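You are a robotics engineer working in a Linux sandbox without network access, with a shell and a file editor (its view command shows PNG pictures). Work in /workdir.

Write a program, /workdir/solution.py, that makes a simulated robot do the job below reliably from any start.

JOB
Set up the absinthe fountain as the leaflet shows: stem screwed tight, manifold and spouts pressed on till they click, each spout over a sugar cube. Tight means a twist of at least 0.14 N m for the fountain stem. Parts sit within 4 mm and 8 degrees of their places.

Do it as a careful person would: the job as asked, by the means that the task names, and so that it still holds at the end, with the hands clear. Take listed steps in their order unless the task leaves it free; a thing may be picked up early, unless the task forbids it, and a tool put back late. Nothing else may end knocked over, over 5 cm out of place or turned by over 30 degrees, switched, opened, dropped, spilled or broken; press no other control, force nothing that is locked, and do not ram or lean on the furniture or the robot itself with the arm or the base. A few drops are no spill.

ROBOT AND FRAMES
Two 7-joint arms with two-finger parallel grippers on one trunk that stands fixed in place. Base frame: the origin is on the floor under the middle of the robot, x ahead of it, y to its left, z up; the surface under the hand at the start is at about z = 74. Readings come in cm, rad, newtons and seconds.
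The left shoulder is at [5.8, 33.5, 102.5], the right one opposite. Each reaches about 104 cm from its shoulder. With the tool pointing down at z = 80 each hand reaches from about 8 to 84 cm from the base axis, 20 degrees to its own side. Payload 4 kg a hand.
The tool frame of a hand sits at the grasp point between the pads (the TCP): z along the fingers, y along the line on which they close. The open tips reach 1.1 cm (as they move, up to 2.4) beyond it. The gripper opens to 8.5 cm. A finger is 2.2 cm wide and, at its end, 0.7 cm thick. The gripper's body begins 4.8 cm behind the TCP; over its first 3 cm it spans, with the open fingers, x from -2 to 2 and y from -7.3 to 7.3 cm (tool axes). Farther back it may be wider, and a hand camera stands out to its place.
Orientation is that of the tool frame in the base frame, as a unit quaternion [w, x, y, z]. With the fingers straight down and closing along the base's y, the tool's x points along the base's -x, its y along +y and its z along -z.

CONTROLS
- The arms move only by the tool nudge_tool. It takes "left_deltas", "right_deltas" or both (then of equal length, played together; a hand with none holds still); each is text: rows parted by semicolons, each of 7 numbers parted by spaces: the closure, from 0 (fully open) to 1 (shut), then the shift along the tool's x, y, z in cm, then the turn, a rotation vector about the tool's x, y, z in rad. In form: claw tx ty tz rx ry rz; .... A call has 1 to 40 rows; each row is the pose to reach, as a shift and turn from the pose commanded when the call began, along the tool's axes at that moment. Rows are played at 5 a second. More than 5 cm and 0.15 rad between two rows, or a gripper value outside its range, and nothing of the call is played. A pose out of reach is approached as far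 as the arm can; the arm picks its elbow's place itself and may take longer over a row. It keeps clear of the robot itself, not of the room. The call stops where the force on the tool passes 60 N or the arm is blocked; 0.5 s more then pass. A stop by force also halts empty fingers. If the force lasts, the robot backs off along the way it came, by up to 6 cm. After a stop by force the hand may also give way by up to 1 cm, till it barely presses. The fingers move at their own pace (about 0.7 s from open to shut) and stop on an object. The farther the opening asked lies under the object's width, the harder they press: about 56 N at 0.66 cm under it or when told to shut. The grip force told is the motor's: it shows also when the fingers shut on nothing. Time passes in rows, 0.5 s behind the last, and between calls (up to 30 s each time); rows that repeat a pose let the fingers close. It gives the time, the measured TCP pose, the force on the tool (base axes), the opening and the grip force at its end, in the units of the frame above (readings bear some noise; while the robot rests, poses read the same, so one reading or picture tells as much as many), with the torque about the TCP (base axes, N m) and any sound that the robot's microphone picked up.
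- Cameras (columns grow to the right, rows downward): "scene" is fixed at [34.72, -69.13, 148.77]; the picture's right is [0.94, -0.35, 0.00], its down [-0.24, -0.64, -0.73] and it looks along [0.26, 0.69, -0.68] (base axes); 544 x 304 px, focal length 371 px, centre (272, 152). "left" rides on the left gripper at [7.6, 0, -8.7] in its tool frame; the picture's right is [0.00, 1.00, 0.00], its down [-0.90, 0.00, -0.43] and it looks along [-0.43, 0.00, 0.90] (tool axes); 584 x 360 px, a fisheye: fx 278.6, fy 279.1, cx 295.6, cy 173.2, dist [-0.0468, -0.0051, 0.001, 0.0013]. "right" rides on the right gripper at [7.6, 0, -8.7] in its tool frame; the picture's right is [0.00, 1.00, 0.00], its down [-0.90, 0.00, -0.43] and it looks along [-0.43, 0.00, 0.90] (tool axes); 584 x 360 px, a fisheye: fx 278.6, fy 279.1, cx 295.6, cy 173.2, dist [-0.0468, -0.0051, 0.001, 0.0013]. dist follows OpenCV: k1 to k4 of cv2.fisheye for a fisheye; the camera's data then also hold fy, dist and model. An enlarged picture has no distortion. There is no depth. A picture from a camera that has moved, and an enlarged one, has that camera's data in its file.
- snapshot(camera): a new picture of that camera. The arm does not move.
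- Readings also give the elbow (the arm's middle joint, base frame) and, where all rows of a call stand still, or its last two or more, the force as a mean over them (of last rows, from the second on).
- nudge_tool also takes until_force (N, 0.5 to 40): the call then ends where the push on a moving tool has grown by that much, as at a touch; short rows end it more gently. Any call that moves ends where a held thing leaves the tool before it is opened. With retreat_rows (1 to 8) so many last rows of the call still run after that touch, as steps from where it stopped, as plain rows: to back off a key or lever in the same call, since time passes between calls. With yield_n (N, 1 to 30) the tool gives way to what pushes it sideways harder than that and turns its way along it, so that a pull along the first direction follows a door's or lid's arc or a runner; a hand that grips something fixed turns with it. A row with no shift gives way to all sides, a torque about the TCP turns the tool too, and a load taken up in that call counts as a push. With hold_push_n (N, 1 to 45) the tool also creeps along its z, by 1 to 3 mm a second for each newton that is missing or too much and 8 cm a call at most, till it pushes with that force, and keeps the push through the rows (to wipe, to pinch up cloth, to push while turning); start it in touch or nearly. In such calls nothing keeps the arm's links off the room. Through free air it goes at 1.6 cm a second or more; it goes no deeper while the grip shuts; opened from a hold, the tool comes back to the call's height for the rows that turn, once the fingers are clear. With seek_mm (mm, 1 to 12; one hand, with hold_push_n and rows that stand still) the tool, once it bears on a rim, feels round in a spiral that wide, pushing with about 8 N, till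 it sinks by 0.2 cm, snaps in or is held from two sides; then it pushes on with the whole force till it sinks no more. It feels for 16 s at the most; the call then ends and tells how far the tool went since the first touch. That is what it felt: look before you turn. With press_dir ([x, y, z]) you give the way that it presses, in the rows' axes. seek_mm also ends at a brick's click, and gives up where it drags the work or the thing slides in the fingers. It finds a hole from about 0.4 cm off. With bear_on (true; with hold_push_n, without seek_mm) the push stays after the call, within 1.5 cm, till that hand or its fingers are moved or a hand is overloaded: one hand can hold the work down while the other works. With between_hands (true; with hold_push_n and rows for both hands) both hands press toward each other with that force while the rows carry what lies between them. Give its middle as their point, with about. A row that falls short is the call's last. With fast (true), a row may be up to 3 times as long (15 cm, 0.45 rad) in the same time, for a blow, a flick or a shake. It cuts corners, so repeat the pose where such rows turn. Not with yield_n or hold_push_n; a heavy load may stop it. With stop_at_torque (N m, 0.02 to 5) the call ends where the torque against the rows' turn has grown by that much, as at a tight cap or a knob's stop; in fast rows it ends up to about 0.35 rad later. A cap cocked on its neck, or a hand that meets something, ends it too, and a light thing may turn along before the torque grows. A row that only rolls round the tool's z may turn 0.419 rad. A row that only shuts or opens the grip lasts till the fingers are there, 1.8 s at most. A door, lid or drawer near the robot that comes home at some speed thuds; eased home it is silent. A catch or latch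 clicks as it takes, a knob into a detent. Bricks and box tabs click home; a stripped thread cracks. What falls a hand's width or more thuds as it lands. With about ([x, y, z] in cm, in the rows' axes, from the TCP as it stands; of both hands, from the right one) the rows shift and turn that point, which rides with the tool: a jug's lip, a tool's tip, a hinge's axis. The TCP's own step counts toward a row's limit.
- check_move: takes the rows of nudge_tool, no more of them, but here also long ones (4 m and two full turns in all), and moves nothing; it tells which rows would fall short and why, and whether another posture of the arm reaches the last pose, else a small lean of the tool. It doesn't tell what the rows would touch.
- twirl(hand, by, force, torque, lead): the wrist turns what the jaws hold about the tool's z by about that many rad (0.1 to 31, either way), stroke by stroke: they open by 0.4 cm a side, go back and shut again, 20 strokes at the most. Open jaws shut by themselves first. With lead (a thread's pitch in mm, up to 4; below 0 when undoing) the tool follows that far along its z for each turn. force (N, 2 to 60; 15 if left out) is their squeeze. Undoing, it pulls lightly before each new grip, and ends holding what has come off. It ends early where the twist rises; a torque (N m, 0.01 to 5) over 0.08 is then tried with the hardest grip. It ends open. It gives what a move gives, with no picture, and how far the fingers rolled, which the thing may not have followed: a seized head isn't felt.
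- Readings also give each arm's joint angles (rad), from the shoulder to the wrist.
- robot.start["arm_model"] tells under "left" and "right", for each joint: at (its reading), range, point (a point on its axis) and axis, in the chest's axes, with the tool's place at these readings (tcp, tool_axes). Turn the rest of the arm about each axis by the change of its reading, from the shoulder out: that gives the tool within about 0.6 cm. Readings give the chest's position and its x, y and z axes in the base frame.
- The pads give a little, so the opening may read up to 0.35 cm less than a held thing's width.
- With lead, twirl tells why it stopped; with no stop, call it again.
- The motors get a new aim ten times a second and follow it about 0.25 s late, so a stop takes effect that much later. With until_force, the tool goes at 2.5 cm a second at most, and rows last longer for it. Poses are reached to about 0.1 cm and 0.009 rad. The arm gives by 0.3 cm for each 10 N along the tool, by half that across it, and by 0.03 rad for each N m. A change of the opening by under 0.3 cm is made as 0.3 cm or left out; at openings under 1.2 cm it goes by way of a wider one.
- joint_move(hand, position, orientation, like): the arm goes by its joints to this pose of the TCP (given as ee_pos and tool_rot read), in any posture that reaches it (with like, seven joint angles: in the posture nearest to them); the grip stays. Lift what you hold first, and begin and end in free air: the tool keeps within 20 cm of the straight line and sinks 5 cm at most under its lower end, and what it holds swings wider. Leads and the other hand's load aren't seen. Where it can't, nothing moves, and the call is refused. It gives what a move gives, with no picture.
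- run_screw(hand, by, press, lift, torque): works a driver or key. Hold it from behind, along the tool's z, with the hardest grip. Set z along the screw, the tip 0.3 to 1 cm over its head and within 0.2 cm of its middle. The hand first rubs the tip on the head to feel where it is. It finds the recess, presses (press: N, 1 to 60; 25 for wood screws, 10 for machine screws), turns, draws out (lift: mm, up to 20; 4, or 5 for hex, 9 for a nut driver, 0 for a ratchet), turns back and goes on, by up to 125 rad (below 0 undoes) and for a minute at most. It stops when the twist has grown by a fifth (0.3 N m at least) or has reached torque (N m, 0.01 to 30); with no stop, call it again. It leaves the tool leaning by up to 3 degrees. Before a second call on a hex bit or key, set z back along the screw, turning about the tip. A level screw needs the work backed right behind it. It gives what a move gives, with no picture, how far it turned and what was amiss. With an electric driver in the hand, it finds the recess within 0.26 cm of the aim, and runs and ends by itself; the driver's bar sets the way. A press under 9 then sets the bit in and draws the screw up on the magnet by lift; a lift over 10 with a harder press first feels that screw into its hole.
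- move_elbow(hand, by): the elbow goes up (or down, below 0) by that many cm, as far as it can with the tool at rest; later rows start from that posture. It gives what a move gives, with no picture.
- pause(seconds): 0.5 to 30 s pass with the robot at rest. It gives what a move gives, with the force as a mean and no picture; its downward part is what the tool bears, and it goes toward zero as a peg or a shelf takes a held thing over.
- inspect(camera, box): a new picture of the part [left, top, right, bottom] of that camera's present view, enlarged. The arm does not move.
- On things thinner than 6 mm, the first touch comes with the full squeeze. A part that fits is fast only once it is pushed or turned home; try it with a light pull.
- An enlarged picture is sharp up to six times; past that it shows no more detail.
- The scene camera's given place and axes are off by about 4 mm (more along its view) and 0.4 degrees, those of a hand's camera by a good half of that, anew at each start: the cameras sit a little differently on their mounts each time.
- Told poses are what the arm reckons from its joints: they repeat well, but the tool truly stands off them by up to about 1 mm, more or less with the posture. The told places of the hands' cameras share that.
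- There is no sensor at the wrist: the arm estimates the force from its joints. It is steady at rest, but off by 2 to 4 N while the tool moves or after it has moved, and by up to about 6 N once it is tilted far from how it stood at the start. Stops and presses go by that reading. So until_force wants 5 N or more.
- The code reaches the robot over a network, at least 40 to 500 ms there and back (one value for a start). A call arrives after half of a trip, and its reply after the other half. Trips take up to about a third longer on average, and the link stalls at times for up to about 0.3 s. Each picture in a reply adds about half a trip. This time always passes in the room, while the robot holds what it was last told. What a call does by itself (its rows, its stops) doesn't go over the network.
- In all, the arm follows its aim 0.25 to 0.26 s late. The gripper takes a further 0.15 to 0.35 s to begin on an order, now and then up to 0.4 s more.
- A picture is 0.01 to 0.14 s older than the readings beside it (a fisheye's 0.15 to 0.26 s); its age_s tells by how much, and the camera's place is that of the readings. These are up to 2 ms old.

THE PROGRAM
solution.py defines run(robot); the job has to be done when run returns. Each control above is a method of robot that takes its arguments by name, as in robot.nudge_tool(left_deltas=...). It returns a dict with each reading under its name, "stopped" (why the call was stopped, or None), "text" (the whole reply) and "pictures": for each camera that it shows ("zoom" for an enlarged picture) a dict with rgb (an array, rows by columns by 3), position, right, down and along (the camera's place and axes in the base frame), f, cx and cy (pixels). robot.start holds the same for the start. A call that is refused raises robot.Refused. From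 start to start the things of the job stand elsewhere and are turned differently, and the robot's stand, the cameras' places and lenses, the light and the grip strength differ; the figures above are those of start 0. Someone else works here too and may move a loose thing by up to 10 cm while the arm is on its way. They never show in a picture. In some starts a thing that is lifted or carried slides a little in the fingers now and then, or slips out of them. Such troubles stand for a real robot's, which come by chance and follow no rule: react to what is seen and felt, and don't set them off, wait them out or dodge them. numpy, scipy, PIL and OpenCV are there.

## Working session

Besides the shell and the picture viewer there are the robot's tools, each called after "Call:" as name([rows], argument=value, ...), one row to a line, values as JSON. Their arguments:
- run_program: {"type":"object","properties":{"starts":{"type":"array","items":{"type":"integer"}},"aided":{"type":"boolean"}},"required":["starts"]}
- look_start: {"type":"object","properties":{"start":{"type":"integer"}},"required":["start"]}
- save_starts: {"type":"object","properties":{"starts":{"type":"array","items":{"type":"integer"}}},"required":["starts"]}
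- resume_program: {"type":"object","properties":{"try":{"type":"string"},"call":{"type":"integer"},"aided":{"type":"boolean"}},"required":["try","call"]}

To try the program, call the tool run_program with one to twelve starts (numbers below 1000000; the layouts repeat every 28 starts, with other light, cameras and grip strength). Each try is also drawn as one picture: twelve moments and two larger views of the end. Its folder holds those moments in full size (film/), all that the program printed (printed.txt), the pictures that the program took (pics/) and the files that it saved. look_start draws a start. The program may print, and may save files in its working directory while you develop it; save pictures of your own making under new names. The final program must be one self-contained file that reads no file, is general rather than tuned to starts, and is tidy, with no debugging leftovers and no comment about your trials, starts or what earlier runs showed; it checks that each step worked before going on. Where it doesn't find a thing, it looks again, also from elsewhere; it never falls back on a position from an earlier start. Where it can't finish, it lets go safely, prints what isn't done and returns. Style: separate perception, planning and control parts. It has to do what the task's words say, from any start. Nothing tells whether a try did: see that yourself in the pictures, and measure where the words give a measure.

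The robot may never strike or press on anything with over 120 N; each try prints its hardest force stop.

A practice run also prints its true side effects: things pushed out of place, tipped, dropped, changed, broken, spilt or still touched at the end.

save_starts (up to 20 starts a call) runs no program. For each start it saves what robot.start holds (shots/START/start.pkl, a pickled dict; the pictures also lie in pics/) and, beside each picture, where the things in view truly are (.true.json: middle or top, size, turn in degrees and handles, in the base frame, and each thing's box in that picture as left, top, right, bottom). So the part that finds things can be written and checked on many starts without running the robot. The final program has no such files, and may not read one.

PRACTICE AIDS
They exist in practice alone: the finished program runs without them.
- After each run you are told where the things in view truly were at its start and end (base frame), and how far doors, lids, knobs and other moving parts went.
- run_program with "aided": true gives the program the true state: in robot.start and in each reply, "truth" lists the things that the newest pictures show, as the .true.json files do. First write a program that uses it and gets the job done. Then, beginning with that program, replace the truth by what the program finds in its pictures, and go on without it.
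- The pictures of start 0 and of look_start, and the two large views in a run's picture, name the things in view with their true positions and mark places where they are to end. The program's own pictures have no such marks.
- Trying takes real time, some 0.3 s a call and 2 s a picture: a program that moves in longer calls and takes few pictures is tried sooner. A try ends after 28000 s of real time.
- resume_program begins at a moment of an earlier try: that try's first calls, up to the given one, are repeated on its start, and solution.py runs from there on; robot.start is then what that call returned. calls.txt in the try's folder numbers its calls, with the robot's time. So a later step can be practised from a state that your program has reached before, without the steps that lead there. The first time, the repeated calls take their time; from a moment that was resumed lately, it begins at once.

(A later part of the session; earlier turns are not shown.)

```bash
cd /workdir; md5sum solution.py tmp/final_v2.py runs/050_start146/solution.py runs/049_start22/solution.py
for d in runs/049_* runs/050_*; do echo "$d: notdone=$(grep -cE 'Not done|Not sure' $d/printed.txt) slips=$(grep -c slipped $d/printed.txt) moved=$(grep -c 'no longer' $d/printed.txt) other=$(grep Setback $d/printed.txt | grep -cvE 'slipped|no longer') twirls=$(grep -c twirl $d/calls.txt)"; done
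grep twirl runs/050_start146/calls.txt | cut -c1-300
grep -nE "truth|open\(|pickle|imwrite|LOG|start [0-9]|trial" solution.py; awk 'length>120' solution.py | wc -l
python3 - <<'EOF'
import glob,cv2,numpy as np
fs=sorted(glob.glob('runs/050_start146/pics/*_zoom.png'),key=lambda f:int(f.split('/')[-1].split('_')[0]))[-6:]
ims=[cv2.resize(cv2.imread(f),(400,400)) for f in fs]
cv2.imwrite('tmp/m.png',np.vstack([np.hstack(ims[:3]),np.hstack(ims[3:])]))
EOF
```

```text
e7529af2c8d4075fa1cf6da49a37f2ed  solution.py
e7529af2c8d4075fa1cf6da49a37f2ed  tmp/final_v2.py
e7529af2c8d4075fa1cf6da49a37f2ed  runs/050_start146/solution.py
e7529af2c8d4075fa1cf6da49a37f2ed  runs/049_start22/solution.py
runs/049_start130: notdone=0 slips=0 moved=0 other=0 twirls=2
runs/049_start131: notdone=0 slips=2 moved=0 other=0 twirls=2
runs/049_start22: notdone=0 slips=0 moved=0 other=0 twirls=2
runs/049_start23: notdone=0 slips=0 moved=0 other=0 twirls=2
runs/049_start24: notdone=0 slips=0 moved=0 other=0 twirls=2
runs/049_start25: notdone=0 slips=3 moved=0 other=0 twirls=2
runs/049_start26: notdone=0 slips=1 moved=0 other=0 twirls=2
runs/049_start27: notdone=0 slips=0 moved=0 other=0 twirls=2
runs/050_start140: notdone=0 slips=0 moved=0 other=0 twirls=2
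runs/050_start142: notdone=0 slips=0 moved=1 other=0 twirls=2
runs/050_start143: notdone=0 slips=1 moved=0 other=0 twirls=2
runs/050_start145: notdone=0 slips=0 moved=0 other=1 twirls=2
runs/050_start146: notdone=0 slips=0 moved=1 other=0 twirls=2
runs/050_start149: notdone=0 slips=0 moved=1 other=0 twirls=2
runs/050_start150: notdone=0 slips=1 moved=1 other=0 twirls=2
runs/050_start153: notdone=0 slips=0 moved=0 other=0 twirls=2
109 312.6 s twirl
110 338.4 s twirl
0
```

View /workdir/tmp/m.png

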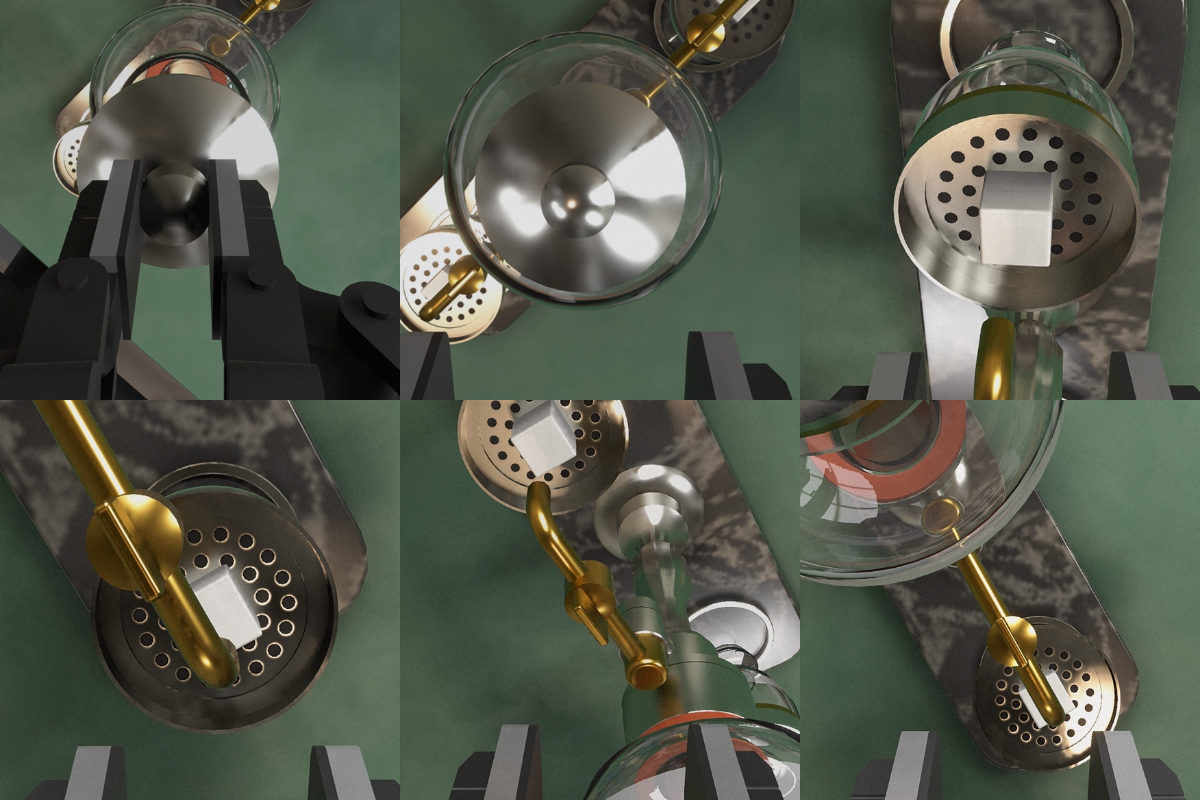

